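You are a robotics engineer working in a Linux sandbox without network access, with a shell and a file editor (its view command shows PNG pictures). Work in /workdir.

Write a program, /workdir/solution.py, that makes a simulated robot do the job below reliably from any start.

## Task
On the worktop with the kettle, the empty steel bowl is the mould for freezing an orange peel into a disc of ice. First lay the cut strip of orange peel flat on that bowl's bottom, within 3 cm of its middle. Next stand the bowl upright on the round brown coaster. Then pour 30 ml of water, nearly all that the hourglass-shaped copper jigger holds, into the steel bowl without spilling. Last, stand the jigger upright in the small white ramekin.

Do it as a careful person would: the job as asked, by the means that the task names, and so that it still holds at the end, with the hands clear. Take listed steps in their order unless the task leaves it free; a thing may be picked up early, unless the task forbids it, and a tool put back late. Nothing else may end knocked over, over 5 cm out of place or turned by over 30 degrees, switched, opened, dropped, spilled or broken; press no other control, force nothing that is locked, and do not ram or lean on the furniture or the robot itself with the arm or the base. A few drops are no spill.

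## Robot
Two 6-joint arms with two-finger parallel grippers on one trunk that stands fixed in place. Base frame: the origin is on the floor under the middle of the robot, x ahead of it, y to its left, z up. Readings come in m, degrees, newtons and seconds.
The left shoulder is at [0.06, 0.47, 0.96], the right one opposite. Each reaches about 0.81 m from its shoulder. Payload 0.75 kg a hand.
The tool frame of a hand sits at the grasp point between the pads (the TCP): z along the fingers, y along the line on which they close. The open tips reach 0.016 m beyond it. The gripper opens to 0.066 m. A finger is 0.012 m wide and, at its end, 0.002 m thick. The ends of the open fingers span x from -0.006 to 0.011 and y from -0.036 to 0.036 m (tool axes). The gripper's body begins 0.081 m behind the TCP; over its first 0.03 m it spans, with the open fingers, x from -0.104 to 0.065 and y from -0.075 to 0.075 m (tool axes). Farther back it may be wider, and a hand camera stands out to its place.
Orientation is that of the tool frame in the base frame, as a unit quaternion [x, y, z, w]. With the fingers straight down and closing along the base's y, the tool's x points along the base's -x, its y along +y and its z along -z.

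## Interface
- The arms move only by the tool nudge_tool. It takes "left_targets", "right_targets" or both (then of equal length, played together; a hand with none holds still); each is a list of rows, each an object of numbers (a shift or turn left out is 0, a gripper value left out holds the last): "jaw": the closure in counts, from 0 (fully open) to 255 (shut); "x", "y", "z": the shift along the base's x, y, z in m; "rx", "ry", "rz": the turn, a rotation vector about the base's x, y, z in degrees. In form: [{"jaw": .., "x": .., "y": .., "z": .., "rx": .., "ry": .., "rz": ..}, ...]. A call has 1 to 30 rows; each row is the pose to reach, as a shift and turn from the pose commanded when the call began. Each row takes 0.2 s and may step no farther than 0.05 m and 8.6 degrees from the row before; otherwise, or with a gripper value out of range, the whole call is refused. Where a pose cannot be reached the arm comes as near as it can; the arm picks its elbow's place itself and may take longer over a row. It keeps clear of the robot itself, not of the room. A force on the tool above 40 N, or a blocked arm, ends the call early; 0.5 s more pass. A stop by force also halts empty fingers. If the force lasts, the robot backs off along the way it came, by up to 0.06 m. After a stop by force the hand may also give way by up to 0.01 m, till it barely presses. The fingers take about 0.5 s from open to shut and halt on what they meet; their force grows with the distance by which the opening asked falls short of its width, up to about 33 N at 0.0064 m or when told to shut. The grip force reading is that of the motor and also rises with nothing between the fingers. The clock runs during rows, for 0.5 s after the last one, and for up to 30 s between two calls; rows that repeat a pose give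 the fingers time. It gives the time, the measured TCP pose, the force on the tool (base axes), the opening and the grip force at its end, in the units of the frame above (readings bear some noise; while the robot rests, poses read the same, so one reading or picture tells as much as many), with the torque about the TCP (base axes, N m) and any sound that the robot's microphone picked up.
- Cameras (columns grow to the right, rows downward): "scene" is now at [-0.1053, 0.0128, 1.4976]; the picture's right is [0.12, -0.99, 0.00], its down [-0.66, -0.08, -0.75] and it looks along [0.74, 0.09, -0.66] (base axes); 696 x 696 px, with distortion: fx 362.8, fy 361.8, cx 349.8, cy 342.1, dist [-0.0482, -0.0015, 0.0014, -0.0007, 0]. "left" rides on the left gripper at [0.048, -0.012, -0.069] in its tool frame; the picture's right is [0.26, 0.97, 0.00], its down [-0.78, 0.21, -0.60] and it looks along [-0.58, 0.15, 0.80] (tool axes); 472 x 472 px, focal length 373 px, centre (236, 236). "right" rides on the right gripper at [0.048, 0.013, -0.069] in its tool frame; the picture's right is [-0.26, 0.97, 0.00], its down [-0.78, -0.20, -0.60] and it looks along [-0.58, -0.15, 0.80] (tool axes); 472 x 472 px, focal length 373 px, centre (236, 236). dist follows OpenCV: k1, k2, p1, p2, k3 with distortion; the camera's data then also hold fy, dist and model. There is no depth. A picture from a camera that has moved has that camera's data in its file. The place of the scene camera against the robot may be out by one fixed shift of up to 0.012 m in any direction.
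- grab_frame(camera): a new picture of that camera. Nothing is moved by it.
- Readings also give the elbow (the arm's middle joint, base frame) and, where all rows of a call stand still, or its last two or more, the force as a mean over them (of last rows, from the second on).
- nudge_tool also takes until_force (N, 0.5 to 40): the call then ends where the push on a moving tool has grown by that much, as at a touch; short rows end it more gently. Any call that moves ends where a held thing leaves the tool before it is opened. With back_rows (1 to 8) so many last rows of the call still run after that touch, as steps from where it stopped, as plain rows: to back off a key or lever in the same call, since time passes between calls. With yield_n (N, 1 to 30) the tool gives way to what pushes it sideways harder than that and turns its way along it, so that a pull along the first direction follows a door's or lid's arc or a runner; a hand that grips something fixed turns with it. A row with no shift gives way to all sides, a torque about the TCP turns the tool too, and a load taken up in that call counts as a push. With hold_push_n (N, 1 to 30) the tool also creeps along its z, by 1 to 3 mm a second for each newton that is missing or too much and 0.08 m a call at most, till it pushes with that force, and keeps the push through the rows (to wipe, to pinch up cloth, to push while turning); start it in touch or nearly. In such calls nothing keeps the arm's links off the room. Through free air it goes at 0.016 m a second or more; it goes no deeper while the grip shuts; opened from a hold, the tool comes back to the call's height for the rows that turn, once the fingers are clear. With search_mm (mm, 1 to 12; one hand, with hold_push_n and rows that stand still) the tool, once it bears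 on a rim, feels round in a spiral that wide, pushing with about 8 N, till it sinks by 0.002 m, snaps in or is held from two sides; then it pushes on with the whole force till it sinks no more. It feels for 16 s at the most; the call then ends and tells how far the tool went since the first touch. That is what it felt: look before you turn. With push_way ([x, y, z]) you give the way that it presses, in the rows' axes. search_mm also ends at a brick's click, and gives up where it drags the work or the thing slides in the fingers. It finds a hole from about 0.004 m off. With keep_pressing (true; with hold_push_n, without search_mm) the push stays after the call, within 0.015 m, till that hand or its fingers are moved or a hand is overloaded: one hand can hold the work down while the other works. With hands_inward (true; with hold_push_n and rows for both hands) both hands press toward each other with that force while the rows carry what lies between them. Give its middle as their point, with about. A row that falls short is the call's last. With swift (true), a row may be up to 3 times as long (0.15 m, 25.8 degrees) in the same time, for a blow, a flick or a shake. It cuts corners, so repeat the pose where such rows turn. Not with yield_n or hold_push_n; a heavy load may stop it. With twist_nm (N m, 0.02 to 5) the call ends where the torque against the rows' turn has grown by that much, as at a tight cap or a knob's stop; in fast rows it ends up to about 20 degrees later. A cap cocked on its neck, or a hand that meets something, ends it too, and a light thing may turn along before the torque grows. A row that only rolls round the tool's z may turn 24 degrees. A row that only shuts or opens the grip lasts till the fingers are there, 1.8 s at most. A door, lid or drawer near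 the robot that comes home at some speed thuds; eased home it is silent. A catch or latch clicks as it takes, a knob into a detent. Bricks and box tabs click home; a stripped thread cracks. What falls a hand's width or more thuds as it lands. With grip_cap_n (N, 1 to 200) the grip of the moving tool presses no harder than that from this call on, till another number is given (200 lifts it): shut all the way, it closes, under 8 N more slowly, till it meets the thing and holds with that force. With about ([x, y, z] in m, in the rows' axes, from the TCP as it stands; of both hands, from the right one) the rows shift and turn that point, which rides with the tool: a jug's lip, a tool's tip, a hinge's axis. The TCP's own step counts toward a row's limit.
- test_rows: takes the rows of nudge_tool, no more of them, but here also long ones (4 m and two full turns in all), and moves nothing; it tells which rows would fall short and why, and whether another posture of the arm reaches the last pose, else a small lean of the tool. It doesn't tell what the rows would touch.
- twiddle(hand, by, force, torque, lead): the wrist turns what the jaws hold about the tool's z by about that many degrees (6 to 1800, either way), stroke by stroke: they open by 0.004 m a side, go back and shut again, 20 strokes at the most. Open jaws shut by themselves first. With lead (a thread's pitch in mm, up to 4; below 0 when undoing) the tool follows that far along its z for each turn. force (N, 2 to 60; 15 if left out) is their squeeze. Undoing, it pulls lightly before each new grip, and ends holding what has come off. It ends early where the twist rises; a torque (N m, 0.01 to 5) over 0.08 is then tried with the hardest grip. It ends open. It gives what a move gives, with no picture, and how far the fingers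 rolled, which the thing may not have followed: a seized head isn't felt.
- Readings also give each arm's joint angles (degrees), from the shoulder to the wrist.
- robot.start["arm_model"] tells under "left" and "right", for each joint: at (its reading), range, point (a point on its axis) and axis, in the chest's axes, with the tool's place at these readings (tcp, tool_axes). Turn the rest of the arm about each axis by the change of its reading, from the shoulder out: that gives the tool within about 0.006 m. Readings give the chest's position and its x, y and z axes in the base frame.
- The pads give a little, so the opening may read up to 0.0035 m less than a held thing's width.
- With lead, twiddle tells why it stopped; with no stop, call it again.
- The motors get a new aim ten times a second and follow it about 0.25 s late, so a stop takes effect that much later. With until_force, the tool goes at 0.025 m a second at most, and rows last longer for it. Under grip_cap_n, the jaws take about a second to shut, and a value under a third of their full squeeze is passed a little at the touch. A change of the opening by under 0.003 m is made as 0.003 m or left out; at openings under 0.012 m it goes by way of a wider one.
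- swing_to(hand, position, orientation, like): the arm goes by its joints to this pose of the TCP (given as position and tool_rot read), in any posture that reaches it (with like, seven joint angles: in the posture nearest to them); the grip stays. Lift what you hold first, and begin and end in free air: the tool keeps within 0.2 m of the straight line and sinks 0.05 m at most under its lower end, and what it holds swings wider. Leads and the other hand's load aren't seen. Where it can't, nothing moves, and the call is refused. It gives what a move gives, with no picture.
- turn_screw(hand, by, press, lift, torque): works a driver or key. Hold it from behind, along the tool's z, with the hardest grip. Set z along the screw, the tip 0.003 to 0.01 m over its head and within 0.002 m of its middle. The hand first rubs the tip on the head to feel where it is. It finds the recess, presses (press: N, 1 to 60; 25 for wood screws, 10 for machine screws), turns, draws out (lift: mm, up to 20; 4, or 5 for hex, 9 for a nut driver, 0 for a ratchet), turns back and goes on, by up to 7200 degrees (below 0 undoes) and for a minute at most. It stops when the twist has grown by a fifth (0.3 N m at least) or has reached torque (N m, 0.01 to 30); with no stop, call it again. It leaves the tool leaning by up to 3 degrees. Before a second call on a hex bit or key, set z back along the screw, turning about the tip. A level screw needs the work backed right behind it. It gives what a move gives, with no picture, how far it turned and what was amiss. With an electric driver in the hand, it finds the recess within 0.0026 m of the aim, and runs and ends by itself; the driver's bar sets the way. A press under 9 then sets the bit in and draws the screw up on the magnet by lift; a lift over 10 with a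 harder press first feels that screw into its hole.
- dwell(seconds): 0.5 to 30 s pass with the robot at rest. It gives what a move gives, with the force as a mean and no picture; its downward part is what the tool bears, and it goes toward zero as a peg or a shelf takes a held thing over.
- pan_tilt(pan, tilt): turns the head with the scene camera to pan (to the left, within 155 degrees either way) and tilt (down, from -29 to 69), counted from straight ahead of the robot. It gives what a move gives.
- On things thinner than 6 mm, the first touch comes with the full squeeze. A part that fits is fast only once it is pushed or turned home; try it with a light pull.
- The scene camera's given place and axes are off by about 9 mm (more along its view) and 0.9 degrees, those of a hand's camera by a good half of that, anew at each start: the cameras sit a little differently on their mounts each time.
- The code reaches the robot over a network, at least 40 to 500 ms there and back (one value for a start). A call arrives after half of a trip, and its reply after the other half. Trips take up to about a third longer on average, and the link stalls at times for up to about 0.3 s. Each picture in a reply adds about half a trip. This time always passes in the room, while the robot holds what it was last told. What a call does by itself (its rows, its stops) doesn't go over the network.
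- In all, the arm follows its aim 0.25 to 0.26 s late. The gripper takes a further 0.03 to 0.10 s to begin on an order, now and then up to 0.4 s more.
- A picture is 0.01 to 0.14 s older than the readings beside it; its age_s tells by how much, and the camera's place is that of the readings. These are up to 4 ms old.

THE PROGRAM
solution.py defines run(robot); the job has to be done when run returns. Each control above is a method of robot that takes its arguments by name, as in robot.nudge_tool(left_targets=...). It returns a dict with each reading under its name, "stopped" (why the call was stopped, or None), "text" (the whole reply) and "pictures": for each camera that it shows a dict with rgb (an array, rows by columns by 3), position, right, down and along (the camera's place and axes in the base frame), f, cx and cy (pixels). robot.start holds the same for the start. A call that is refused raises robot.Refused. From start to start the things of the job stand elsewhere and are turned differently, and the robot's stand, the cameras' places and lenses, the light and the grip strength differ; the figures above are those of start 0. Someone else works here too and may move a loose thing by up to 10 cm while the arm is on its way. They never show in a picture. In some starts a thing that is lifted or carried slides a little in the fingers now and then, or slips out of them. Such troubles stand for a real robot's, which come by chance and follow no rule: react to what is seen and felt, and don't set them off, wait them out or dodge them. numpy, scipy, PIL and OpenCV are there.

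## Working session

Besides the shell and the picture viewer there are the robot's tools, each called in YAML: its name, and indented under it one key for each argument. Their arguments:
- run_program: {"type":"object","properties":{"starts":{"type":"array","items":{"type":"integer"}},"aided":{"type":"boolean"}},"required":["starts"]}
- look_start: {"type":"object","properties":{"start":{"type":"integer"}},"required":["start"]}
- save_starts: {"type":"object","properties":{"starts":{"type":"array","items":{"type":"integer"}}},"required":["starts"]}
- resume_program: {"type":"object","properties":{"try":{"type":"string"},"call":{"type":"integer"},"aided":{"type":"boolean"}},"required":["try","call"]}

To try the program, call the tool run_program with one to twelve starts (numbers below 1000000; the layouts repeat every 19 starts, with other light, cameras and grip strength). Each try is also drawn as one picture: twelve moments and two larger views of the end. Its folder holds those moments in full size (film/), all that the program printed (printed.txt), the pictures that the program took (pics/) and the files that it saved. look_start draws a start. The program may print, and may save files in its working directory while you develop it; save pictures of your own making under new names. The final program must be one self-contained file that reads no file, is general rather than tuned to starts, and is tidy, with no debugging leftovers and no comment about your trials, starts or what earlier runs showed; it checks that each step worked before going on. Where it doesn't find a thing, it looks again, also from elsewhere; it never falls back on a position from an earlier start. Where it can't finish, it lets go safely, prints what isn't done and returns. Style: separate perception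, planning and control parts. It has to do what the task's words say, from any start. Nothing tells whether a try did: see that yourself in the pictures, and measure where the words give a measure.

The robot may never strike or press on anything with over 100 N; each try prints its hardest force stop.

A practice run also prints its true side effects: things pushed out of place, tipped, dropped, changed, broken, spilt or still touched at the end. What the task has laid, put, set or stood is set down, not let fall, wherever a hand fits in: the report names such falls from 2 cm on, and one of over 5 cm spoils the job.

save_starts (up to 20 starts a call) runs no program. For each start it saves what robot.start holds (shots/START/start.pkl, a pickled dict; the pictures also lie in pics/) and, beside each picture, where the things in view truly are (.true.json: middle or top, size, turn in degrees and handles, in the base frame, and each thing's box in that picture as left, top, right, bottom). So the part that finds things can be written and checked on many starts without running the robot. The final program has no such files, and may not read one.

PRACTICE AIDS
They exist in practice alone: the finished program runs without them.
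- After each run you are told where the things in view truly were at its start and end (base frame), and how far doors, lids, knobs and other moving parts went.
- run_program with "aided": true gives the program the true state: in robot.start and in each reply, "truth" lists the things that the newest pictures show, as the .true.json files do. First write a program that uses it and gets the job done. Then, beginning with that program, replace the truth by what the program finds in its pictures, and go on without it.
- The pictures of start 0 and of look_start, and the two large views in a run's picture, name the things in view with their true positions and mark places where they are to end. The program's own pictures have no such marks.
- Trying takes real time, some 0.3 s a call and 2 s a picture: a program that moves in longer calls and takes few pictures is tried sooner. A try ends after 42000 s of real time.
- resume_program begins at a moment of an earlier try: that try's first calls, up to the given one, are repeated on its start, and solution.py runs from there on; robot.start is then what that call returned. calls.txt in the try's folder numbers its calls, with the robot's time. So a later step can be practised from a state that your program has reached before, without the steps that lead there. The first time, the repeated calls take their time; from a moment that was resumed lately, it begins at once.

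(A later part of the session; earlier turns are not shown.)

```bash
cd /workdir && ls && wc -l src/* && cat src/a_head.py src/b_see.py
```

```text
build.sh
dev
pics
runs
shots
solution.py
src
src_v1
src_v2
start0
summ.py
  194 src/a_head.py
  408 src/b_see.py
  343 src/c_world.py
  388 src/d_plan.py
  189 src/e_arm.py
  504 src/f_job.py
 2026 total
"""Peel into the steel bowl, bowl onto the coaster, 30 ml from the jigger into the bowl, jigger into the ramekin.

The left hand moves the peel and the bowl; the jigger is worked by the hand that reaches it better.
Lengths are in m, angles in degrees and positions in the base frame, unless a docstring says otherwise.

Parts:  geometry -> perception (Picture, Shape, World, View, Eyes) -> planning (Planner)
        -> control (Link, Arm) -> the job (Job).
"""
import itertools
from collections import namedtuple
from contextlib import suppress

import cv2
import numpy as np
from scipy.ndimage import gaussian_filter1d, map_coordinates, maximum_filter
from scipy.optimize import least_squares
from scipy.spatial.transform import Rotation

TOP = 0.91              # height of the worktop
UP = np.array([0.0, 0.0, 1.0])
OPEN = 0.066            # widest opening of a gripper
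TIP = 0.016             # the fingertips reach this far beyond the TCP


class Trouble(Exception):
    """A step cannot be finished."""


class Halted(Trouble):
    """The robot has ended a move early."""


# ======================================================================================================
# Geometry
# ======================================================================================================

def unit(v):
    v = np.asarray(v, float)
    return v / np.maximum(np.linalg.norm(v, axis=-1, keepdims=True), 1e-12)


def turn(rotvec):
    """Rotation matrix of a rotation vector in degrees."""
    return Rotation.from_rotvec(rotvec, degrees=True).as_matrix()


def rotvec(matrix):
    return Rotation.from_matrix(matrix).as_rotvec(degrees=True)


def heading(v):
    return np.degrees(np.arctan2(v[1], v[0]))


def level(azimuth):
    """Level unit vector with that heading."""
    return np.array([np.cos(np.radians(azimuth)), np.sin(np.radians(azimuth)), 0.0])


def at_height(point, z):
    return np.array([point[0], point[1], z])


def gap(a, b):
    """Level distance of two points."""
    return float(np.hypot(a[0] - b[0], a[1] - b[1]))


def angle_between(a, b):
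    return float(np.degrees(np.arccos(np.clip(unit(a) @ unit(b), -1, 1))))


def aligning(a, b):
    """The smallest rotation that takes direction a to direction b."""
    return turn(unit(np.cross(a, b)) * angle_between(a, b))


def pointing(azimuth, pitch):
    """Tool axes with the fingers along `azimuth`, `pitch` below level, and closing level."""
    return about_z(azimuth) @ about_y(90 + pitch)


class Pose(namedtuple("Pose", "p R")):
    """A place p and axes R (as columns)."""

    def __matmul__(self, other):
        return Pose(self.p + self.R @ other.p, self.R @ other.R)

    def inverse(self):
        return Pose(-self.R.T @ self.p, self.R.T)

    def to_outer(self, points):
        return np.asarray(points) @ self.R.T + self.p

    def to_inner(self, points):
        return (np.asarray(points) - self.p) @ self.R

    def shifted(self, by):
        return Pose(self.p + by, self.R)

    def towards(self, other, part):
        return Pose(self.p + (other.p - self.p) * part, turn(rotvec(other.R @ self.R.T) * part) @ self.R)

    def apart(self, other):
        """Distance and angle to another pose."""
        return np.linalg.norm(other.p - self.p), np.linalg.norm(rotvec(other.R @ self.R.T))


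def standing(foot):
    return Pose(np.asarray(foot, float), np.eye(3))


# ======================================================================================================
# The robot's build
# ======================================================================================================

SHOULDERS = {"left": np.array([0.06, 0.47, 0.96]), "right": np.array([0.06, -0.47, 0.96])}
UPPER_ARM, FOREARM, HAND, ELBOW_SET = 0.3059, 0.3, 0.1997, 11.27
JOINT_RANGE = np.array([[-170, 170], [-100, 66], [28, 172], [-168, 168], [13, 123], [-170, 170]])


def about_y(angle):
    c, s = np.cos(np.radians(angle)), np.sin(np.radians(angle))
    return np.array([[c, 0, s], [0, 1, 0], [-s, 0, c]])


def about_z(angle):
    c, s = np.cos(np.radians(angle)), np.sin(np.radians(angle))
    return np.array([[c, -s, 0], [s, c, 0], [0, 0, 1]])


def arm_chain(side, q):
    """Elbow, wrist and tool pose at the six joint angles q."""
    swing = about_z(q[0])
    forearm = swing @ about_y(q[1] + q[2])
    tool = forearm @ about_z(q[3]) @ about_y(q[4]) @ about_z(q[5])
    elbow = SHOULDERS[side] + UPPER_ARM * (swing @ about_y(q[1] + ELBOW_SET))[:, 2]
    wrist = elbow + FOREARM * forearm[:, 2]
    return elbow, wrist, Pose(wrist + HAND * tool[:, 2], tool)


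def tool_pose(side, q):
    return arm_chain(side, q)[2]


def joints_for(side, pose):
    """Joint angles with the elbow up; they lie outside JOINT_RANGE if the pose is out of reach."""
    wrist = pose.p - HAND * pose.R[:, 2] - SHOULDERS[side]
    bend = np.arccos(np.clip((wrist @ wrist - UPPER_ARM ** 2 - FOREARM ** 2) / (2 * UPPER_ARM * FOREARM), -1, 1))
    lean = (np.arctan2(np.hypot(*wrist[:2]), wrist[2])
            - np.arctan2(FOREARM * np.sin(bend), UPPER_ARM + FOREARM * np.cos(bend)))
    swing, lean, bend = heading(wrist), np.degrees(lean), np.degrees(bend)
    rest = (about_z(swing) @ about_y(lean + bend)).T @ pose.R
    roll = heading(rest[:, 2])
    rest = about_z(-roll) @ rest
    return np.array([swing, lean - ELBOW_SET, bend + ELBOW_SET, roll,
                     heading([rest[2, 2], rest[0, 2]]), heading([rest[1, 1], rest[1, 0]])])


def joint_room(q):
    """Least angle by which the joints stay inside their range."""
    return float(np.minimum(q - JOINT_RANGE[:, 0], JOINT_RANGE[:, 1] - q).min())


def box_points(*ranges):
    return np.array(list(itertools.product(*(np.linspace(a, b, int((b - a) / 0.025) + 2) for a, b in ranges))))


GRIPPER_PARTS = [box_points((-0.03, 0.03), (-0.075, 0.075), (-0.111, -0.081)),      # rail
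                 box_points((0.03, 0.068), (-0.033, 0.033), (-0.111, -0.062)),      # camera
                 box_points((-0.104, -0.03), (-0.03, 0.03), (-0.125, -0.081)),      # bracket
                 box_points((-0.04, 0.04), (-0.04, 0.04), (-0.21, -0.111))]         # motor


def finger_corners(width, side):
    """Corners of one finger in the tool frame: four at its tip, then four at its root."""
    inner = side * width / 2
    tip = [(x, inner + side * t, TIP) for x in (0.0075, -0.002) for t in (0, 0.002)]
    root = [(0.0205, inner, -0.05), (0.0205, inner + side * 0.0305, -0.05),
            (-0.0164, inner, -0.05), (-0.0164, inner + side * 0.0305, -0.05)]
    return np.array(tip + root)


def finger_points(width):
    fingers = [finger_corners(width, side) for side in (-1, 1)]
    return np.vstack([c[:4] + (c[4:] - c[:4]) * part for c in fingers for part in np.linspace(0, 1.25, 8)])


def link_points(start, end):
    """Points that wrap one link of an arm."""
    corners = 0.028 * np.array(list(itertools.product((-1, 1), repeat=3)))
    return (np.linspace(start, end, 7)[:, None] + corners).reshape(-1, 3)


# ======================================================================================================
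# Perception: pictures and the shapes in them
# ======================================================================================================

class Lens:
    """Maps between camera axes (right, down, along) and pixels."""

    def __init__(self, data):
        self.focal = np.array([data["f"], data.get("fy", data["f"])])
        self.centre = np.array([data["cx"], data["cy"]]) - 0.5
        self.dist = np.asarray(data.get("dist", np.zeros(5)), float)

    def pixels(self, points):
        depth = np.maximum(points[..., 2], 1e-3)
        x, y = np.clip(points[..., 0] / depth, -2, 2), np.clip(points[..., 1] / depth, -2, 2)
        if self.dist.any():
            k1, k2, p1, p2, k3 = self.dist
            r2 = np.minimum(x * x + y * y, 2.5)
            gain = 1 + r2 * (k1 + r2 * (k2 + r2 * k3))
            x, y = (x * gain + 2 * p1 * x * y + p2 * (r2 + 2 * x * x),
                    y * gain + p1 * (r2 + 2 * y * y) + 2 * p2 * x * y)
        return np.stack([x, y], -1) * self.focal + self.centre

    def rays(self, pixels):
        flat = (np.asarray(pixels, float).reshape(-1, 1, 2) - self.centre) / self.focal
        flat = cv2.undistortPoints(flat, np.eye(3), self.dist)[:, 0]
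        return unit(np.column_stack([flat, np.ones(len(flat))]))


def band(x, low, high, soft):
    """1 between low and high, falling to 0 over `soft` outside."""
    return np.clip(np.minimum(x - low, high - x) / soft + 1, 0, 1)


class Picture:
    """One camera picture as white-balanced log channels, with the camera's best known pose."""

    def __init__(self, data):
        self.lens = Lens(data)
        self.camera = Pose(np.asarray(data["position"], float), Rotation.from_matrix(
            np.column_stack([data["right"], data["down"], data["along"]])).as_matrix())
        self.rgb = np.asarray(data["rgb"])
        log = np.log(cv2.GaussianBlur(self.rgb.astype(np.float32), (0, 0), 0.7) + 10)
        channels = np.dstack([log.mean(2), log[..., 0] - log[..., 1], log[..., 1] - log[..., 2]])
        pale = np.hypot(channels[..., 1], channels[..., 2]) < 0.4
        pale &= channels[..., 0] >= np.percentile(channels[..., 0][pale], 75)
        self.channels = channels - np.median(channels[pale], axis=0)
        self.hidden = np.zeros(self.rgb.shape[:2], np.uint8)
        self.materials = self._materials()
        self._edge_maps = {}

    def _materials(self):
        light, red, yellow = cv2.split(cv2.GaussianBlur(self.channels, (0, 0), 0.8))
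        chroma, hue = np.hypot(red, yellow), np.degrees(np.arctan2(yellow, red))
        return {
            "peel": band(chroma, 0.36, 3, 0.12) * band(hue, 69, 95, 4) * band(light, -2, 1, 0.2),
            "cork": band(chroma, 0.26, 0.65, 0.12) * band(hue, 47, 64, 8) * band(light, -1.2, 0, 0.3),
            "copper": band(chroma, 0.18, 0.7, 0.1) * band(hue, 15, 42, 8),
            "fruit": band(chroma, 0.75, 3, 0.15) * band(hue, 35, 66, 4) * band(light, -1.3, 1, 0.2),
            "steel": band(chroma, 0, 0.25, 0.15) * band(light, -4, -0.4, 0.25),
            "china": band(chroma, 0, 0.09, 0.06) * band(light, -0.6, 0.15, 0.2),
            "black": band(chroma, 0, 0.25, 0.15) * band(light, -4, -1.1, 0.3),
        }

    def project(self, points):
        return self.lens.pixels(self.camera.to_inner(points))

    def on_level(self, pixels, z):
        """Where the rays through these pixels meet the level plane at height z."""
        rays = self.lens.rays(pixels) @ self.camera.R.T
        return self.camera.p + rays * ((z - self.camera.p[2]) / np.minimum(rays[:, 2:], -1e-3))

    def pixels_per_metre(self, point):
        return self.lens.focal[0] / max(self.camera.to_inner(point)[2], 0.03)

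    def hide(self, pixels, margin):
        """Marks the convex hull of these pixels as covered by something else."""
        hull = cv2.convexHull(np.round(pixels).astype(np.int32))
        cv2.fillConvexPoly(self.hidden, hull, 1)
        cv2.polylines(self.hidden, [hull], True, 1, int(2 * margin + 1))

    def look_up(self, image, pixels):
        """Values of an image of any size at these pixels of the picture."""
        zoom = image.shape[1] / self.rgb.shape[1]
        at = ((pixels + 0.5) * zoom).astype(int)
        return image[np.clip(at[..., 1], 0, image.shape[0] - 1), np.clip(at[..., 0], 0, image.shape[1] - 1)]

    def shows(self, pixels):
        inside = ((pixels > 2) & (pixels < np.array(self.rgb.shape[1::-1]) - 3)).all(-1)
        return inside & (self.look_up(self.hidden, pixels) == 0)

    def edge_map(self, zoom, weights, faint):
        """Edge directions as doubled-angle vectors, of length near 1 where the contrast is over `faint`."""
        key = (round(zoom, 1), weights, faint)
        if key not in self._edge_maps:
            small = cv2.resize(self.channels * np.float32(weights), None, fx=key[0], fy=key[0],
                               interpolation=cv2.INTER_AREA)
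            gx, gy = (cv2.Sobel(small, cv2.CV_32F, dx, 1 - dx) / 4 for dx in (1, 0))
            xx, yy, xy = (gx * gx).sum(2), (gy * gy).sum(2), (gx * gy).sum(2)
            doubled = np.dstack([xx - yy, 2 * xy]) / (xx + yy + faint ** 2)[..., None]
            self._edge_maps[key] = cv2.GaussianBlur(doubled, (0, 0), 0.9)
        return self._edge_maps[key]

    def edges_near(self, pixels, normals, reach, weights, faint):
        """Offset along each normal to the clearest edge within `reach` pixels, and whether there is one."""
        steps = np.arange(-reach - 1.0, reach + 1.01, 0.5)
        sideways = np.linspace(-1, 1, 5) * (1.5 + reach / 6)
        tangents = normals[:, ::-1] * [-1, 1]
        at = (pixels[:, None, None] + steps[:, None, None] * normals[:, None, None]
              + sideways[:, None] * tangents[:, None, None])
        strength = 0
        for channel, weight in enumerate(weights):
            if weight:
                profile = map_coordinates(self.channels[..., channel], [at[..., 1], at[..., 0]],
                                          order=1, mode="nearest").mean(2)
                strength = strength + (weight * (profile[:, 4:] - profile[:, :-4])) ** 2
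        strength, steps = np.sqrt(strength), steps[2:-2]
        peak = (strength[:, 1:-1] >= strength[:, :-2]) & (strength[:, 1:-1] > strength[:, 2:])
        merit = peak * np.sqrt(strength[:, 1:-1]) * np.exp(-0.5 * (steps[1:-1] / reach) ** 2)
        best, rows = merit.argmax(1) + 1, np.arange(len(pixels))
        before, here, after = (strength[rows, best + k] for k in (-1, 0, 1))
        offsets = steps[best] + 0.25 * (after - before) / np.maximum(2 * here - before - after, 1e-6)
        return offsets, (merit.max(1) > 0) & (here > faint) & (np.abs(offsets) <= reach)


class Shape:
    """A thing that is round about its own z axis, with its origin in the middle of its foot.

    profile: (height, radius) from foot to top.  rings: (height, radius) of circles that show as edges.
    sides: height ranges whose outline shows as an edge.  probes: (height, radius) of circles on which
    `material` is seen.  weights: of the picture's channels for its edges.  grain: step of a search.
    """

    def __init__(self, profile, rings, sides, probes, material, weights, faint, grain):
        self.heights, self.radii = np.array(profile).T
        self.rings, self.sides, self.probes = rings, sides, probes
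        self.material, self.weights, self.faint, self.grain = material, weights, faint, grain
        self.height, self.radius = self.heights[-1], self.radii.max()

    def radius_at(self, height):
        return np.interp(height, self.heights, self.radii)

    @staticmethod
    def circle(height, radius, count):
        angles = np.linspace(0, 2 * np.pi, count, endpoint=False)
        return np.column_stack([radius * np.cos(angles), radius * np.sin(angles), np.full(count, height)])

    def surface(self, count=12):
        return np.vstack([self.circle(h, r, count) for h, r in zip(self.heights, self.radii)])

    def _unhidden(self, points, eye):
        way = unit(eye - points)[:, None] * np.linspace(0.004, 0.13, 33)[:, None] + points[:, None]
        within = np.hypot(way[..., 0], way[..., 1]) < self.radius_at(way[..., 2]) - 0.0008
        return ~(within & (way[..., 2] > 0) & (way[..., 2] < self.height)).any(1)

    def outline(self, eye, spacing):
        """Points and tangents of the edges that are seen from `eye`, all in the thing's own frame."""
        points, tangents = [], []
        for height, radius in self.rings:
            ring = self.circle(height, radius, int(2 * np.pi * radius / spacing))
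            points.append(ring)
            tangents.append(np.cross(UP, ring) / radius)
        for (low, high), side in itertools.product(self.sides, (-1, 1)):
            h = np.arange(low, high, spacing * 0.6)
            r = self.radius_at(h)
            slope = (self.radius_at(h + 1e-4) - r) / 1e-4
            cosine = (r - slope * (h - eye[2])) / np.hypot(*eye[:2])
            angle = np.arctan2(eye[1], eye[0]) + side * np.arccos(np.clip(cosine, -1, 1))
            x, y, real = np.cos(angle), np.sin(angle), np.abs(cosine) < 0.95
            points.append(np.column_stack([r * x, r * y, h])[real])
            tangents.append(unit(np.column_stack([slope * x, slope * y, np.ones(len(h))]))[real])
        points, tangents = np.vstack(points), np.vstack(tangents)
        seen = self._unhidden(points, eye)
        return points[seen], tangents[seen]

    def probe_points(self):
        return np.vstack([self.circle(h, r, 12) for h, r in self.probes])


SHAPES = {
    "bowl": Shape([(0, 0.045), (0.008, 0.062), (0.022, 0.074), (0.04, 0.079), (0.055, 0.081)],
                  rings=[(0.055, 0.081)], sides=[], probes=[(0.055, 0.072), (0.055, 0.045)],
                  material="steel", weights=(1, 0, 0), faint=0.09, grain=0.005),
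    "coaster": Shape([(0, 0.05), (0.006, 0.05)], rings=[(0.004, 0.05)], sides=[],
                     probes=[(0.006, 0.042), (0.006, 0.022)],
                     material="cork", weights=(0.4, 2, 2), faint=0.15, grain=0.004),
    "ramekin": Shape([(0, 0.041), (0.04, 0.0443), (0.046, 0.0448)],
                     rings=[(0.046, 0.041), (0.045, 0.0448), (0.001, 0.041)], sides=[(0.006, 0.04)],
                     probes=[(0.046, 0.03), (0.02, 0.035)],
                     material="china", weights=(1, 0, 0), faint=0.03, grain=0.003),
    "jigger": Shape([(0, 0.0195), (0.0467, 0.0107), (0.0507, 0.0107), (0.121, 0.0225)],
                    rings=[(0.121, 0.0225), (0, 0.0195)], sides=[(0.003, 0.044), (0.054, 0.119)],
                    probes=[(0.012, 0.013), (0.03, 0.01), (0.065, 0.01), (0.085, 0.012)],
                    material="copper", weights=(0.6, 2, 2), faint=0.12, grain=0.003),
    "kettle": Shape([(0, 0.0895), (0.02, 0.0895), (0.021, 0.078), (0.06, 0.076), (0.215, 0.06)],
                    rings=[(0.001, 0.0895), (0.215, 0.06)], sides=[(0.07, 0.19)], probes=[(0.012, 0.086), (0.218, 0.03)],
                    material="black", weights=(1, 0, 0), faint=0.15, grain=0.008),
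}
FLOORS = {"bowl": 0.003, "coaster": 0.006, "ramekin": 0.008}     # height at which they bear other things

Sighting = namedtuple("Sighting", "pose middle covariance quality share")


def projected_edges(picture, points, tangents):
    pixels = picture.project(points)
    along = unit(picture.project(points + 0.0005 * tangents) - pixels)
    return pixels, along[..., ::-1] * [1, -1]


def material_share(picture, shape, points):
    pixels = picture.project(points)
    shown = picture.shows(pixels)
    share = (picture.look_up(picture.materials[shape.material], pixels) * shown).sum(-1)
    return np.minimum(1, 1.6 * share / np.maximum(shown.sum(-1), 3))


def likely_feet(picture, shape, foot, reach, lifts, count):
    """The places within `reach` of `foot` at which the standing shape matches best, as (merit, foot)."""
    points, tangents = shape.outline(picture.camera.p - foot, 0.2 * shape.radius)
    axis = np.arange(-reach, reach + 1e-6, shape.grain)
    feet = foot + np.stack(np.meshgrid(axis, axis, lifts, indexing="ij"), -1)
    colour = material_share(picture, shape, feet[..., None, :] + shape.probe_points()[::2])
    hopeful = colour > 0.4
    if not hopeful.any():
        return []
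    pixels, normals = projected_edges(picture, feet[hopeful][:, None] + points, tangents)
    zoom = np.clip(1.6 / (shape.grain * picture.pixels_per_metre(foot)), 0.1, 1)
    edges = picture.look_up(picture.edge_map(zoom, shape.weights, shape.faint), pixels)
    x, y = normals[..., 0], normals[..., 1]
    shown = picture.shows(pixels)
    agreement = ((edges[..., 0] * (x * x - y * y) + edges[..., 1] * 2 * x * y) * shown).sum(1)
    merit = np.zeros(colour.shape)
    merit[hopeful] = colour[hopeful] * agreement / (shown.sum(1) + 0.2 * len(points))
    peaks = (merit == maximum_filter(merit, (5, 5, 2 * len(lifts)))) & (merit > 0.08)
    return sorted(zip(merit[peaks], feet[peaks]), key=lambda pair: -pair[0])[:count]


def fit_shape(picture, shape, start, slack, reach):
    """Moves the shape from pose `start` onto the picture's edges that lie within `reach` (m) of its own.

    slack: how far it may shift (3 values) and tilt (2 values, about its own x and y).  The Sighting tells
    the pose, the middle of the edges with its covariance, how well they match and what share is in view.
    """
    def moved(change):
        change = change * slack
        pivot = UP * shape.height / 2
        tilt = start.R @ turn([change[3], change[4], 0])
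        return Pose(start.to_outer(pivot) + change[:3] - tilt @ pivot, tilt)

    slack, change = np.asarray(slack, float), np.zeros(5)
    scale = picture.pixels_per_metre(start.to_outer(UP * shape.height / 2))
    fine = max(2.0, 0.0012 * scale)
    for window in np.geomspace(max(reach * scale, 1.5 * fine), fine, 5):
        pose = moved(change)
        points, tangents = shape.outline(pose.to_inner(picture.camera.p), max(0.06 * shape.radius, 2.5 / scale))
        pixels, normals = projected_edges(picture, pose.to_outer(points), tangents @ pose.R.T)
        shown = picture.shows(pixels)
        offsets, found = picture.edges_near(pixels, normals, window, shape.weights, shape.faint)
        used = shown & found
        if used.sum() < 12:
            return None
        targets = (pixels + normals * offsets[:, None])[used]
        noise = max(0.3 * window, 0.6)

        def misses(trial):
            return ((picture.project(moved(trial).to_outer(points[used])) - targets) * normals[used]).sum(1)

        for _ in range(3):
            miss = misses(change)
            slopes = np.column_stack([(misses(change + 1e-3 * e) - miss) / 1e-3 for e in np.eye(5)])
            trust = min(1, 16 / len(points)) / noise ** 2 / (1 + (miss / noise) ** 2)
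            stiffness = (slopes.T * trust) @ slopes + np.eye(5)
            change = change - np.linalg.solve(stiffness, (slopes.T * trust) @ miss + change)
    pose = moved(change)
    matched = np.exp(-0.5 * (misses(change) / (0.5 * fine)) ** 2).sum() / shown.sum()
    quality = matched * material_share(picture, shape, pose.to_outer(shape.probe_points()))
    covariance = (np.linalg.inv(stiffness) * np.outer(slack, slack))[:3, :3]
    return Sighting(pose, points[used, 2].mean(), covariance, float(quality), shown.mean())


def find_shape(picture, shape, feet, reach, lifts=(0.0,)):
    """The best Sighting of the standing shape within `reach` of any of `feet`, or None."""
    guesses = [guess for foot in feet for guess in likely_feet(picture, shape, foot, reach, lifts, 3)]
    best, best_merit = None, 0
    for merit, foot in sorted(guesses, key=lambda pair: -pair[0])[:3]:
        seen = fit_shape(picture, shape, standing(foot), [0.03, 0.03, 0.02, 1.5, 1.5], 1.3 * shape.grain)
        if seen and merit * seen.quality > best_merit:
            best, best_merit = seen, merit * seen.quality
    return best and (best, best_merit)


def straight_edges(picture):
    """Long straight edges as normals of their planes through the camera, mid rays and lengths in pixels."""
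    grey = cv2.cvtColor(picture.rgb, cv2.COLOR_RGB2GRAY)
    grey = np.clip(grey * (200 / max(np.percentile(grey, 85), 40)), 0, 255).astype(np.uint8)
    found = cv2.createLineSegmentDetector().detect(grey)[0]
    ends = np.zeros((0, 2, 2)) if found is None else found.reshape(-1, 2, 2).astype(float)
    lengths = np.linalg.norm(ends[:, 0] - ends[:, 1], axis=1)
    keep = (lengths > 25) & picture.shows(ends.mean(1))
    keep &= picture.shows(0.85 * ends + 0.15 * ends[:, ::-1]).all(1)
    if not keep.any():
        return np.zeros((0, 3)), np.zeros((0, 3)), np.zeros(0)
    first, last = picture.lens.rays(ends[keep, 0]), picture.lens.rays(ends[keep, 1])
    return unit(np.cross(first, last)), unit(first + last), lengths[keep]


def locate_fingers(picture, width):
    """Shift by which the fingertips lie off their place, for a picture posed in the tool frame, or None."""
    points, tangents = [], []
    for side in (-1, 1):
        corner = finger_corners(width, side)
        for a, b, end, count in ((1, 5, 0.35, 10), (0, 2, 0.88, 6), (2, 6, 0.75, 14)):
            part = np.linspace(0.12 * end, end, count)[:, None]
            points.append(corner[a] + (corner[b] - corner[a]) * part)
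            tangents.append(np.tile(unit(corner[b] - corner[a]), (count, 1)))
    points, tangents = np.vstack(points), np.vstack(tangents)
    across = np.arange(-0.018, 0.0181, 0.001)
    grid = np.stack(np.meshgrid(across, across, np.arange(-0.03, 0.0301, 0.003)), -1).reshape(-1, 3)
    grid = grid @ picture.camera.R.T
    pixels, normals = projected_edges(picture, points + grid[:, None], tangents)
    edges = picture.look_up(picture.edge_map(0.3, (1, 0, 0), 0.3), pixels) * picture.shows(pixels)[..., None]
    x, y = normals[..., 0], normals[..., 1]
    change = np.append(grid[(edges[..., 0] * (x * x - y * y) + edges[..., 1] * 2 * x * y).sum(1).argmax()], [0, 0, 0])

    def moved(trial):
        return (points - UP * TIP) @ turn(trial[3:]).T + UP * TIP + trial[:3]

    def misses(trial):
        return ((picture.project(moved(trial)) - targets) * normals).sum(1) * (found & shown)

    for window in (10, 7, 5, 3):
        pixels, normals = projected_edges(picture, moved(change), tangents)
        offsets, found = picture.edges_near(pixels, normals, window, (1, 0, 0), 0.3)
        targets, shown = pixels + normals * offsets[:, None], picture.shows(pixels)
        change = least_squares(lambda trial: np.append(misses(trial), 0.5 * trial[3:]), change, loss="soft_l1",
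                               f_scale=window / 4, x_scale=[1e-3] * 3 + [1] * 3).x
    matched = (found & shown & (np.abs(misses(change)) < 1.2)).reshape(2, -1).sum(1)
    return change[:3] if matched.min() > 6 and matched.sum() > 0.6 * shown.sum() else None


Patch = namedtuple("Patch", "middle outline whole")


def find_patches(picture, material, z):
    """The patches of a material as convex outlines on the level z, with their areas, largest first."""
    mask = ((picture.materials[material] > 0.5) & (picture.hidden == 0)).astype(np.uint8)
    labels = cv2.connectedComponents(mask)[1]
    for label in 1 + np.flatnonzero(np.bincount(labels.ravel())[1:] > 30):
        red = picture.rgb[..., 0][labels == label]
        mask[labels == label] = red > 0.6 * np.percentile(red, 80)      # leaves out a mirror image in steel
    mask = cv2.morphologyEx(mask, cv2.MORPH_CLOSE, np.ones((3, 3), np.uint8))
    patches = []
    for contour in cv2.findContours(mask, cv2.RETR_EXTERNAL, cv2.CHAIN_APPROX_NONE)[0]:
        if len(contour) < 20:
            continue
        outline = picture.on_level(cv2.convexHull(contour)[:, 0], z)
        moments = cv2.moments(np.float32(1000 * outline[:, :2]))
        if moments["m00"] > 0:
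            middle = np.array([moments["m10"], moments["m01"]]) / moments["m00"] / 1000
            fringe = contour + 3 * np.array([[1, 0], [-1, 0], [0, 1], [0, -1]])
            whole = picture.shows(fringe).all(1).mean() > 0.93
            patches.append((moments["m00"] / 1e6, Patch(at_height(middle, z), outline, whole)))
    return sorted(patches, key=lambda pair: -pair[0])


def long_axis(patch):
    """Heading across which a patch is narrowest, towards its more pointed end, and its width there."""
    headings = np.arange(-90, 90, 2.0)
    widths = np.array([np.ptp(patch.outline @ level(h + 90)) for h in headings])
    axis = headings[gaussian_filter1d(widths, 4, mode="wrap").argmin()]
    along = (patch.outline - patch.middle) @ level(axis)
    return axis + 180 * (along.max() < -along.min()), widths.min()


def share_around(picture, patch, scale, material):
    """Share of a material along the outline of a patch, when that is scaled about its middle."""
    pixels = picture.project(patch.middle + scale * (patch.outline - patch.middle))
    return picture.look_up(picture.materials[material], pixels).mean()


def peel_patches(picture, near, reach):
    """The Patches within `reach` of the point `near` that look like the peel."""
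    for area, patch in find_patches(picture, "peel", near[2]):
        length = 2 * np.linalg.norm(patch.outline - patch.middle, axis=1).max()
        if (0.0016 < area < 0.0036 and length < 0.095 and gap(patch.middle, near) < reach
                and long_axis(patch)[1] > 0.034 and share_around(picture, patch, 1.3, "fruit") < 0.15):
            yield patch


JIGGER_BOTTOM, JIGGER_WALL = 0.0507, 0.0007


def water_height(picture, pose, lowest, highest):
    """Height of the water in the jigger at `pose` above its foot, or None if no clear line is seen in that range."""
    shape, eye = SHAPES["jigger"], pose.to_inner(picture.camera.p)
    away = np.array([level(heading(-eye) + a) for a in np.linspace(-65, 65, 40)])
    heights = np.arange(0.088, 0.1195, 0.00025)
    rings = (shape.radius_at(heights) - JIGGER_WALL)[:, None, None] * away + heights[:, None, None] * UP
    pixels = picture.project(pose.to_outer(rings))
    wall = np.dstack([map_coordinates(picture.channels[..., k], [pixels[..., 1], pixels[..., 0]], order=1)
                      for k in range(3)])
    step = np.linalg.norm(gaussian_filter1d(wall, 1.5, axis=0, order=1), axis=2)
    line = np.sqrt(step).mean(1)
    best = np.where((heights > lowest) & (heights < highest), line, 0).argmax()
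    peak = line[best] == line[best - 3:best + 4].max()
    return heights[best] if peak and line[best] > 1.3 * np.median(line) else None
```

```bash
cd /workdir && cat src/c_world.py
```

```text
# ======================================================================================================
# Perception: what is known of the things, the cameras and the joints
# ======================================================================================================

THINGS = ("peel", "bowl", "coaster", "jigger", "ramekin")
JOINT_SLOP = np.array([0.12, 0.2, 0.2, 0.5, 0.5, 0.6])      # share of a joint's error that varies with posture
Load = namedtuple("Load", "name pose")                      # a held thing and its pose in the tool frame


class World:
    """A Kalman filter over the errors of cameras and joints and the places of the things."""

    def __init__(self):
        spreads = {"room": [1.0], "scene camera": [0.012] * 3 + [1.0] * 3}
        for side in SHOULDERS:
            spreads[side + " camera"] = [0.007] * 3 + [0.55] * 3
            spreads[side + " joints"] = [0.7, 0.8, 0.8, 2, 2, 3]
            spreads[side + " slop"] = list(JOINT_SLOP)
        spreads.update({name: [1.0, 1.0] for name in THINGS})
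        ends = np.cumsum([len(spread) for spread in spreads.values()])
        self.slots = {key: np.arange(end - len(spreads[key]), end) for key, end in zip(spreads, ends)}
        self.state = np.zeros(ends[-1])
        self.covariance = np.diag(np.concatenate(list(spreads.values())) ** 2)
        self.known = set()          # things whose place on the worktop is known
        self.fixtures = {}          # other obstacles, as (foot, radius, height)
        self.loads = {side: None for side in SHOULDERS}
        self.peel_axis, self.peel_width, self.skin_up = 0.0, 0.0, False

    def foot(self, name, state=None):
        return at_height((self.state if state is None else state)[self.slots[name]], self.floor_under(name))

    def floor_under(self, name):
        bearers = {"peel": ("bowl", "coaster"), "bowl": ("coaster",), "jigger": ("ramekin", "coaster")}
        for bearer in bearers.get(name, ()):
            apart = gap(self.state[self.slots[name]], self.state[self.slots[bearer]])
            if bearer in self.known and apart < SHAPES[bearer].radius:
                return self.floor_under(bearer) + FLOORS[bearer]
        return TOP

    def put(self, name, place, spread):
        self._blur(name, 0, spread)
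        self.state[self.slots[name]] = place[:2]
        self.known.add(name)

    def joint_errors(self, side, state=None):
        state = self.state if state is None else state
        return state[self.slots[side + " joints"]] + state[self.slots[side + " slop"]]

    def arm_moved(self, side, degrees):
        keep = np.exp(-degrees / 40)
        self._blur(side + " slop", keep, JOINT_SLOP * np.sqrt(1 - keep ** 2))

    def head_moved(self):
        self._blur("scene camera", 1, [0.005] * 3 + [0.5] * 3)

    def _blur(self, key, keep, spread):
        slot = self.slots[key]
        self.state[slot] *= keep
        self.covariance[slot] *= keep
        self.covariance[:, slot] *= keep
        self.covariance[slot, slot] += np.square(spread)

    def _slopes(self, keys, function, state):
        value = function(state)
        slopes = np.zeros((len(value), len(state)))
        for index in np.concatenate([self.slots[key] for key in keys]):
            nudged = state.copy()
            nudged[index] += 1e-4
            slopes[:, index] = (function(nudged) - value) / 1e-4
        return value, slopes

    def foresee(self, keys, function):
        """Value and covariance of a function of the state that depends on these slots."""
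        value, slopes = self._slopes(keys, function, self.state)
        return value, slopes @ self.covariance @ slopes.T

    def surprise(self, keys, misses):
        value, spread = self.foresee(keys, misses)
        return float(np.sqrt(value @ np.linalg.solve(spread + np.eye(len(value)), value)))

    def correct(self, keys, misses, softness=(None, None)):
        """Takes in a measurement; misses(state) is counted in its standard deviations.

        There is one pass for each softness: the size from which on a miss counts as an outlier.
        """
        state = self.state
        for soft in softness:
            value, slopes = self._slopes(keys, misses, state)
            noise = np.ones(len(value)) if soft is None else 1 + (value / soft) ** 2
            spread = slopes @ self.covariance @ slopes.T + np.diag(noise)
            gain = np.linalg.solve(spread, slopes @ self.covariance).T
            state = self.state + gain @ (slopes @ (state - self.state) - value)
        covariance = self.covariance - gain @ slopes @ self.covariance
        self.state, self.covariance = state, (covariance + covariance.T) / 2


class View:
    """A picture that is tied to the World: it is posed by the World's state and corrects it."""

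    WORKTOP = [(x, y) for x in (0.33, 0.53, 0.73) for y in (-0.4, -0.2, 0.0, 0.2, 0.4)]

    def __init__(self, picture, world, camera, mount):
        self.picture, self.world, self.camera, self.mount = picture, world, camera, mount
        self.carrier = picture.camera @ mount.inverse()
        self.keys = [camera + " camera"]
        if camera in SHOULDERS:
            self.keys += [camera + " joints", camera + " slop"]
            self.joints = joints_for(camera, self.carrier)
        self.sightings = {}
        self.repose()

    def mount_at(self, state):
        error = state[self.world.slots[self.camera + " camera"]]
        return Pose(error[:3], turn(error[3:])) @ self.mount

    def camera_at(self, state):
        if self.camera not in SHOULDERS:
            return self.carrier @ self.mount_at(state)
        return tool_pose(self.camera, self.joints + self.world.joint_errors(self.camera, state)) @ self.mount_at(state)

    def repose(self):
        self.picture.camera = self.camera_at(self.world.state)

    def hide(self, points, margin):
        if self.picture.camera.to_inner(points)[:, 2].min() > 0.005:
            self.picture.hide(self.picture.project(points), margin)

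    def use_fingers(self, width):
        """Corrects the hand camera's mount by where the fingers show; tells whether they were found."""
        mount = self.picture.camera = self.mount_at(self.world.state)
        shift = locate_fingers(self.picture, width)
        if shift is not None:
            seen = mount.to_inner(shift)

            def misses(state):
                return (self.mount_at(state).to_inner(np.zeros(3)) - seen) / 0.001

            if self.world.surprise(self.keys[:1], misses) < 5:
                self.world.correct(self.keys[:1], misses)
        self.repose()
        return shift is not None

    def use_straight_edges(self):
        """Corrects the camera's turn by the edges that run along the room's axes."""
        normals, mids, lengths = straight_edges(self.picture)
        keys = self.keys + ["room"]

        def slants(state):
            axes = about_z(state[self.world.slots["room"][0]]) @ self.camera_at(state).R
            return normals @ axes.T / np.sqrt(1.05 - (mids @ axes.T) ** 2)

        if len(lengths) < 2:
            return
        slant, spread = self.world.foresee(keys, lambda state: slants(state).ravel())
        noise = 0.004 + 0.35 / lengths
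        doubt = np.sqrt(np.diag(spread)).reshape(-1, 3)
        off = np.abs(slant).reshape(-1, 3) / np.hypot(doubt, noise[:, None])
        rows = np.flatnonzero((off.min(1) < 3) & (np.sort(off, axis=1)[:, 1] > 3))
        axes = off.argmin(1)[rows]
        if len(rows) >= 2 and (len(rows) >= 6 or doubt[rows, axes].max() < 0.025):
            noise = noise[rows] * np.sqrt(np.maximum(1, np.bincount(axes)[axes] / 10))
            self.world.correct(keys, lambda state: slants(state)[rows, axes] / noise, (4, 2, 1, 1))
            self.repose()

    def _points(self, name):
        foot = self.world.foot(name)
        return foot + (Shape.circle(0.005, 0.03, 8) if name == "peel" else SHAPES[name].surface())

    def _share_shown(self, name):
        points = self._points(name)
        return (self.picture.shows(self.picture.project(points))
                & (self.picture.camera.to_inner(points)[:, 2] > 0.02)).mean()

    def _behind_bowl(self, point):
        """Whether the bowl covers a point of the worktop; what seems to lie there is a mirror image in its wall."""
        bowl, foot = SHAPES["bowl"], self.world.foot("bowl")
        if "bowl" not in self.world.known or gap(point, foot) < bowl.radius:
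            return False
        pixel = self.picture.project(point)
        return any(gap(self.picture.on_level(pixel, foot[2] + height)[0], foot) < radius
                   for height, radius in zip(bowl.heights, bowl.radii))

    def _measure(self, name, feet, reach, lifts, least):
        """A point of the thing as (its place, its height over the foot, its covariance), or None."""
        if name == "peel":
            patches = peel_patches(self.picture, feet[0] + UP * 0.005, reach if len(feet) == 1 else 0.6)
            patch = next((patch for patch in patches if not self._behind_bowl(patch.middle)), None)
            if not (patch and patch.whole):
                return None
            way = patch.middle - self.picture.camera.p
            if self.camera in SHOULDERS or name not in self.world.known:
                self.world.peel_axis, self.world.peel_width = long_axis(patch)
                self.world.skin_up = share_around(self.picture, patch, 0.35, "peel") > 0.5
            return patch.middle, 0.005, np.outer(way, way) * 0.2 ** 2 + np.eye(3) * 0.0015 ** 2
        found = find_shape(self.picture, SHAPES[name], feet, reach, lifts)
        if not found or found[1] < least or found[0].quality < 0.3:
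            return None
        if found[0].share < (0.12 if reach < 0.06 and found[0].quality > 0.85 else 0.2):
            return None
        seen = self.sightings[name] = found[0]
        if any(gap(seen.pose.p, foot) < radius for foot, radius, _ in self.world.fixtures.values()):
            return None
        return seen.pose.to_outer(UP * seen.middle), seen.middle, seen.covariance

    def _take_in(self, name, point, height, covariance):
        """Corrects the World by a measured point; only a clear sighting may tell it that a thing has moved."""
        camera, keys = self.picture.camera, self.keys + [name]
        seen = camera.to_inner(point)
        covariance = (camera.R.T @ covariance @ camera.R + np.outer(seen, seen) * 0.012 ** 2
                      + np.eye(3) * (0.0007 + 0.002 * seen[2]) ** 2)
        whiten = np.linalg.inv(np.linalg.cholesky(covariance))

        def misses(state):
            return whiten @ (self.camera_at(state).to_inner(self.world.foot(name, state) + UP * height) - seen)

        if name not in self.world.known or self.world.surprise(keys, misses) > 4:
            sighting = self.sightings.get(name)
            if sighting and name in self.world.known and sighting.quality * min(sighting.share, 0.5) < 0.25:
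                return False
            self.world.put(name, point, 0.1)
            if self.world.surprise(keys, misses) > 3:
                whiten = whiten / self.world.surprise(keys, misses)
        self.world.correct(keys, misses)
        self.repose()
        return True

    def _spot(self, name, wanted):
        """Looks for one thing: at its place, then round about, and on the whole worktop if it is lost."""
        found = None
        if name in self.world.known:
            foot, shown = self.world.foot(name), self._share_shown(name)
            _, spread = self.world.foresee(self.keys + [name],
                                           lambda state: self.camera_at(state).to_inner(self.world.foot(name, state)))
            reach = np.clip(2.5 * np.sqrt(np.trace(spread)), 0.012, 0.05)
            lifts = np.arange(-1, 1.1, 0.5) * reach / 2 if reach > 0.02 else (0.0,)
            if shown > 0.15:
                found = self._measure(name, [foot], reach + 0.01 * (name == "peel"), lifts, 0.1)
            if not found and (wanted or shown > 0.7):
                found = self._measure(name, [foot], 0.125, (0.0,), 0.2)
        elif wanted:
            feet = sorted((at_height(spot, TOP) for spot in self.WORKTOP), key=lambda foot: gap(foot, (0.5, 0)))
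            found = self._measure(name, feet, 0.1, (-0.01, 0.01), 0.17)
        return bool(found) and self._take_in(name, *found)

    def spot_things(self, wanted):
        """Takes in all things that show, the nearest first, and returns their names."""
        def distance(name):
            if name not in self.world.known:
                return 0 if name == "peel" else 10
            top = self._points(name)[:, 2].max()
            nested = 0.06 * (name in ("peel", "jigger"))
            return np.linalg.norm(at_height(self.world.foot(name), top) - self.picture.camera.p) - nested

        seen = set()
        for name in sorted(THINGS, key=distance):
            if self._spot(name, name in wanted):
                seen.add(name)
                if name != "peel":
                    self.hide(self._points(name), 1)
        return seen

    def spot_fixtures(self):
        feet = [at_height(spot, TOP) for spot in self.WORKTOP + [(0.53, -0.6), (0.73, -0.6)]]
        kettle = find_shape(self.picture, SHAPES["kettle"], feet, 0.1)
        if kettle and kettle[1] > 0.08:
            self.world.fixtures["kettle"] = (kettle[0].pose.p, 0.11, 0.25)
        fruit = [patch.middle for area, patch in find_patches(self.picture, "fruit", TOP + 0.06)
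                 if area > 0.004 and np.linalg.norm(patch.middle[:2]) < 1.1]
        if fruit:
            self.world.fixtures["fruit"] = (at_height(fruit[0], TOP), 0.115, 0.09)


class Eyes:
    """Takes pictures and brings the World up to date with them."""

    def __init__(self, link, world):
        self.link, self.world = link, world
        self.mounts = {}
        self.finger_checks = {side: 0 for side in SHOULDERS}

    def view(self, camera):
        """A new View in which the robot and what it holds are marked as hidden."""
        picture = Picture(self.link.picture(camera))
        if camera not in SHOULDERS:
            view = View(picture, self.world, camera, Pose(np.zeros(3), picture.camera.R))
            for side in SHOULDERS:
                elbow, wrist, tool = arm_chain(side, self.true_joints(side))
                for part in [link_points(SHOULDERS[side], elbow), link_points(elbow, wrist)]:
                    view.hide(part, 2)
                for part in GRIPPER_PARTS:
                    view.hide(tool.to_outer(part), 2)
        else:
            if camera not in self.mounts:
                self.mounts[camera] = self.link.pose(camera).inverse() @ picture.camera
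            view = View(picture, self.world, camera, self.mounts[camera])
            if self.finger_checks[camera] < 3 and self.link.width(camera) > 0.045 and not self.world.loads[camera]:
                self.finger_checks[camera] += view.use_fingers(self.link.width(camera))
        for side in [camera] if camera in SHOULDERS else SHOULDERS:
            tool = tool_pose(side, self.true_joints(side))
            for finger in (-1, 1):
                view.hide(tool.to_outer(finger_corners(self.link.width(side), finger)), 6 if side == camera else 2)
        return view

    def true_joints(self, side):
        return joints_for(side, self.link.pose(side)) + self.world.joint_errors(side)

    def look(self, camera, *wanted):
        """Looks at all things, and harder for the wanted ones; returns the View and the names of those seen."""
        view = self.view(camera)
        for side, load in self.world.loads.items():
            if load and camera in (side, "scene"):
                self._check_load(view, side, load)
        if camera not in SHOULDERS:
            view.use_straight_edges()
        seen = view.spot_things(wanted)
        if camera in SHOULDERS:
            view.use_straight_edges()
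        return view, seen

    def peel_between_fingers(self, side):
        picture = self.view(side).picture
        spots = box_points((0.008, 0.034), (-0.015, 0.015), (TIP - 0.006, TIP + 0.006))
        pixels = picture.project(tool_pose(side, self.true_joints(side)).to_outer(spots))
        return picture.look_up(np.maximum(picture.materials["peel"], picture.materials["fruit"]), pixels).mean() > 0.15

    def _check_load(self, view, side, load):
        """Follows a held thing that has slid in the fingers, and marks it as hidden."""
        tool = tool_pose(side, self.true_joints(side))
        if load.name == "peel":
            view.hide((tool @ load.pose).to_outer(box_points((-0.035, 0.035), (-0.025, 0.025), (0, 0.01))), 3)
            return
        shape, pose = SHAPES[load.name], tool @ load.pose
        seen = None
        if load.name == "jigger" and view.camera == side:
            seen = fit_shape(view.picture, shape, pose, [0.003] * 3 + [3, 5], 0.004)
        elif load.name == "bowl" and view.camera == "scene":
            seen = fit_shape(view.picture, shape, pose, [0.01, 0.01, 0.002, 3, 3], 0.015)
        if seen and seen.quality > (0.2 if load.name == "jigger" else 0.6):
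            pose = seen.pose
            self.world.loads[side] = Load(load.name, tool.inverse() @ pose)
        view.hide(pose.to_outer(shape.surface()), 3)
```

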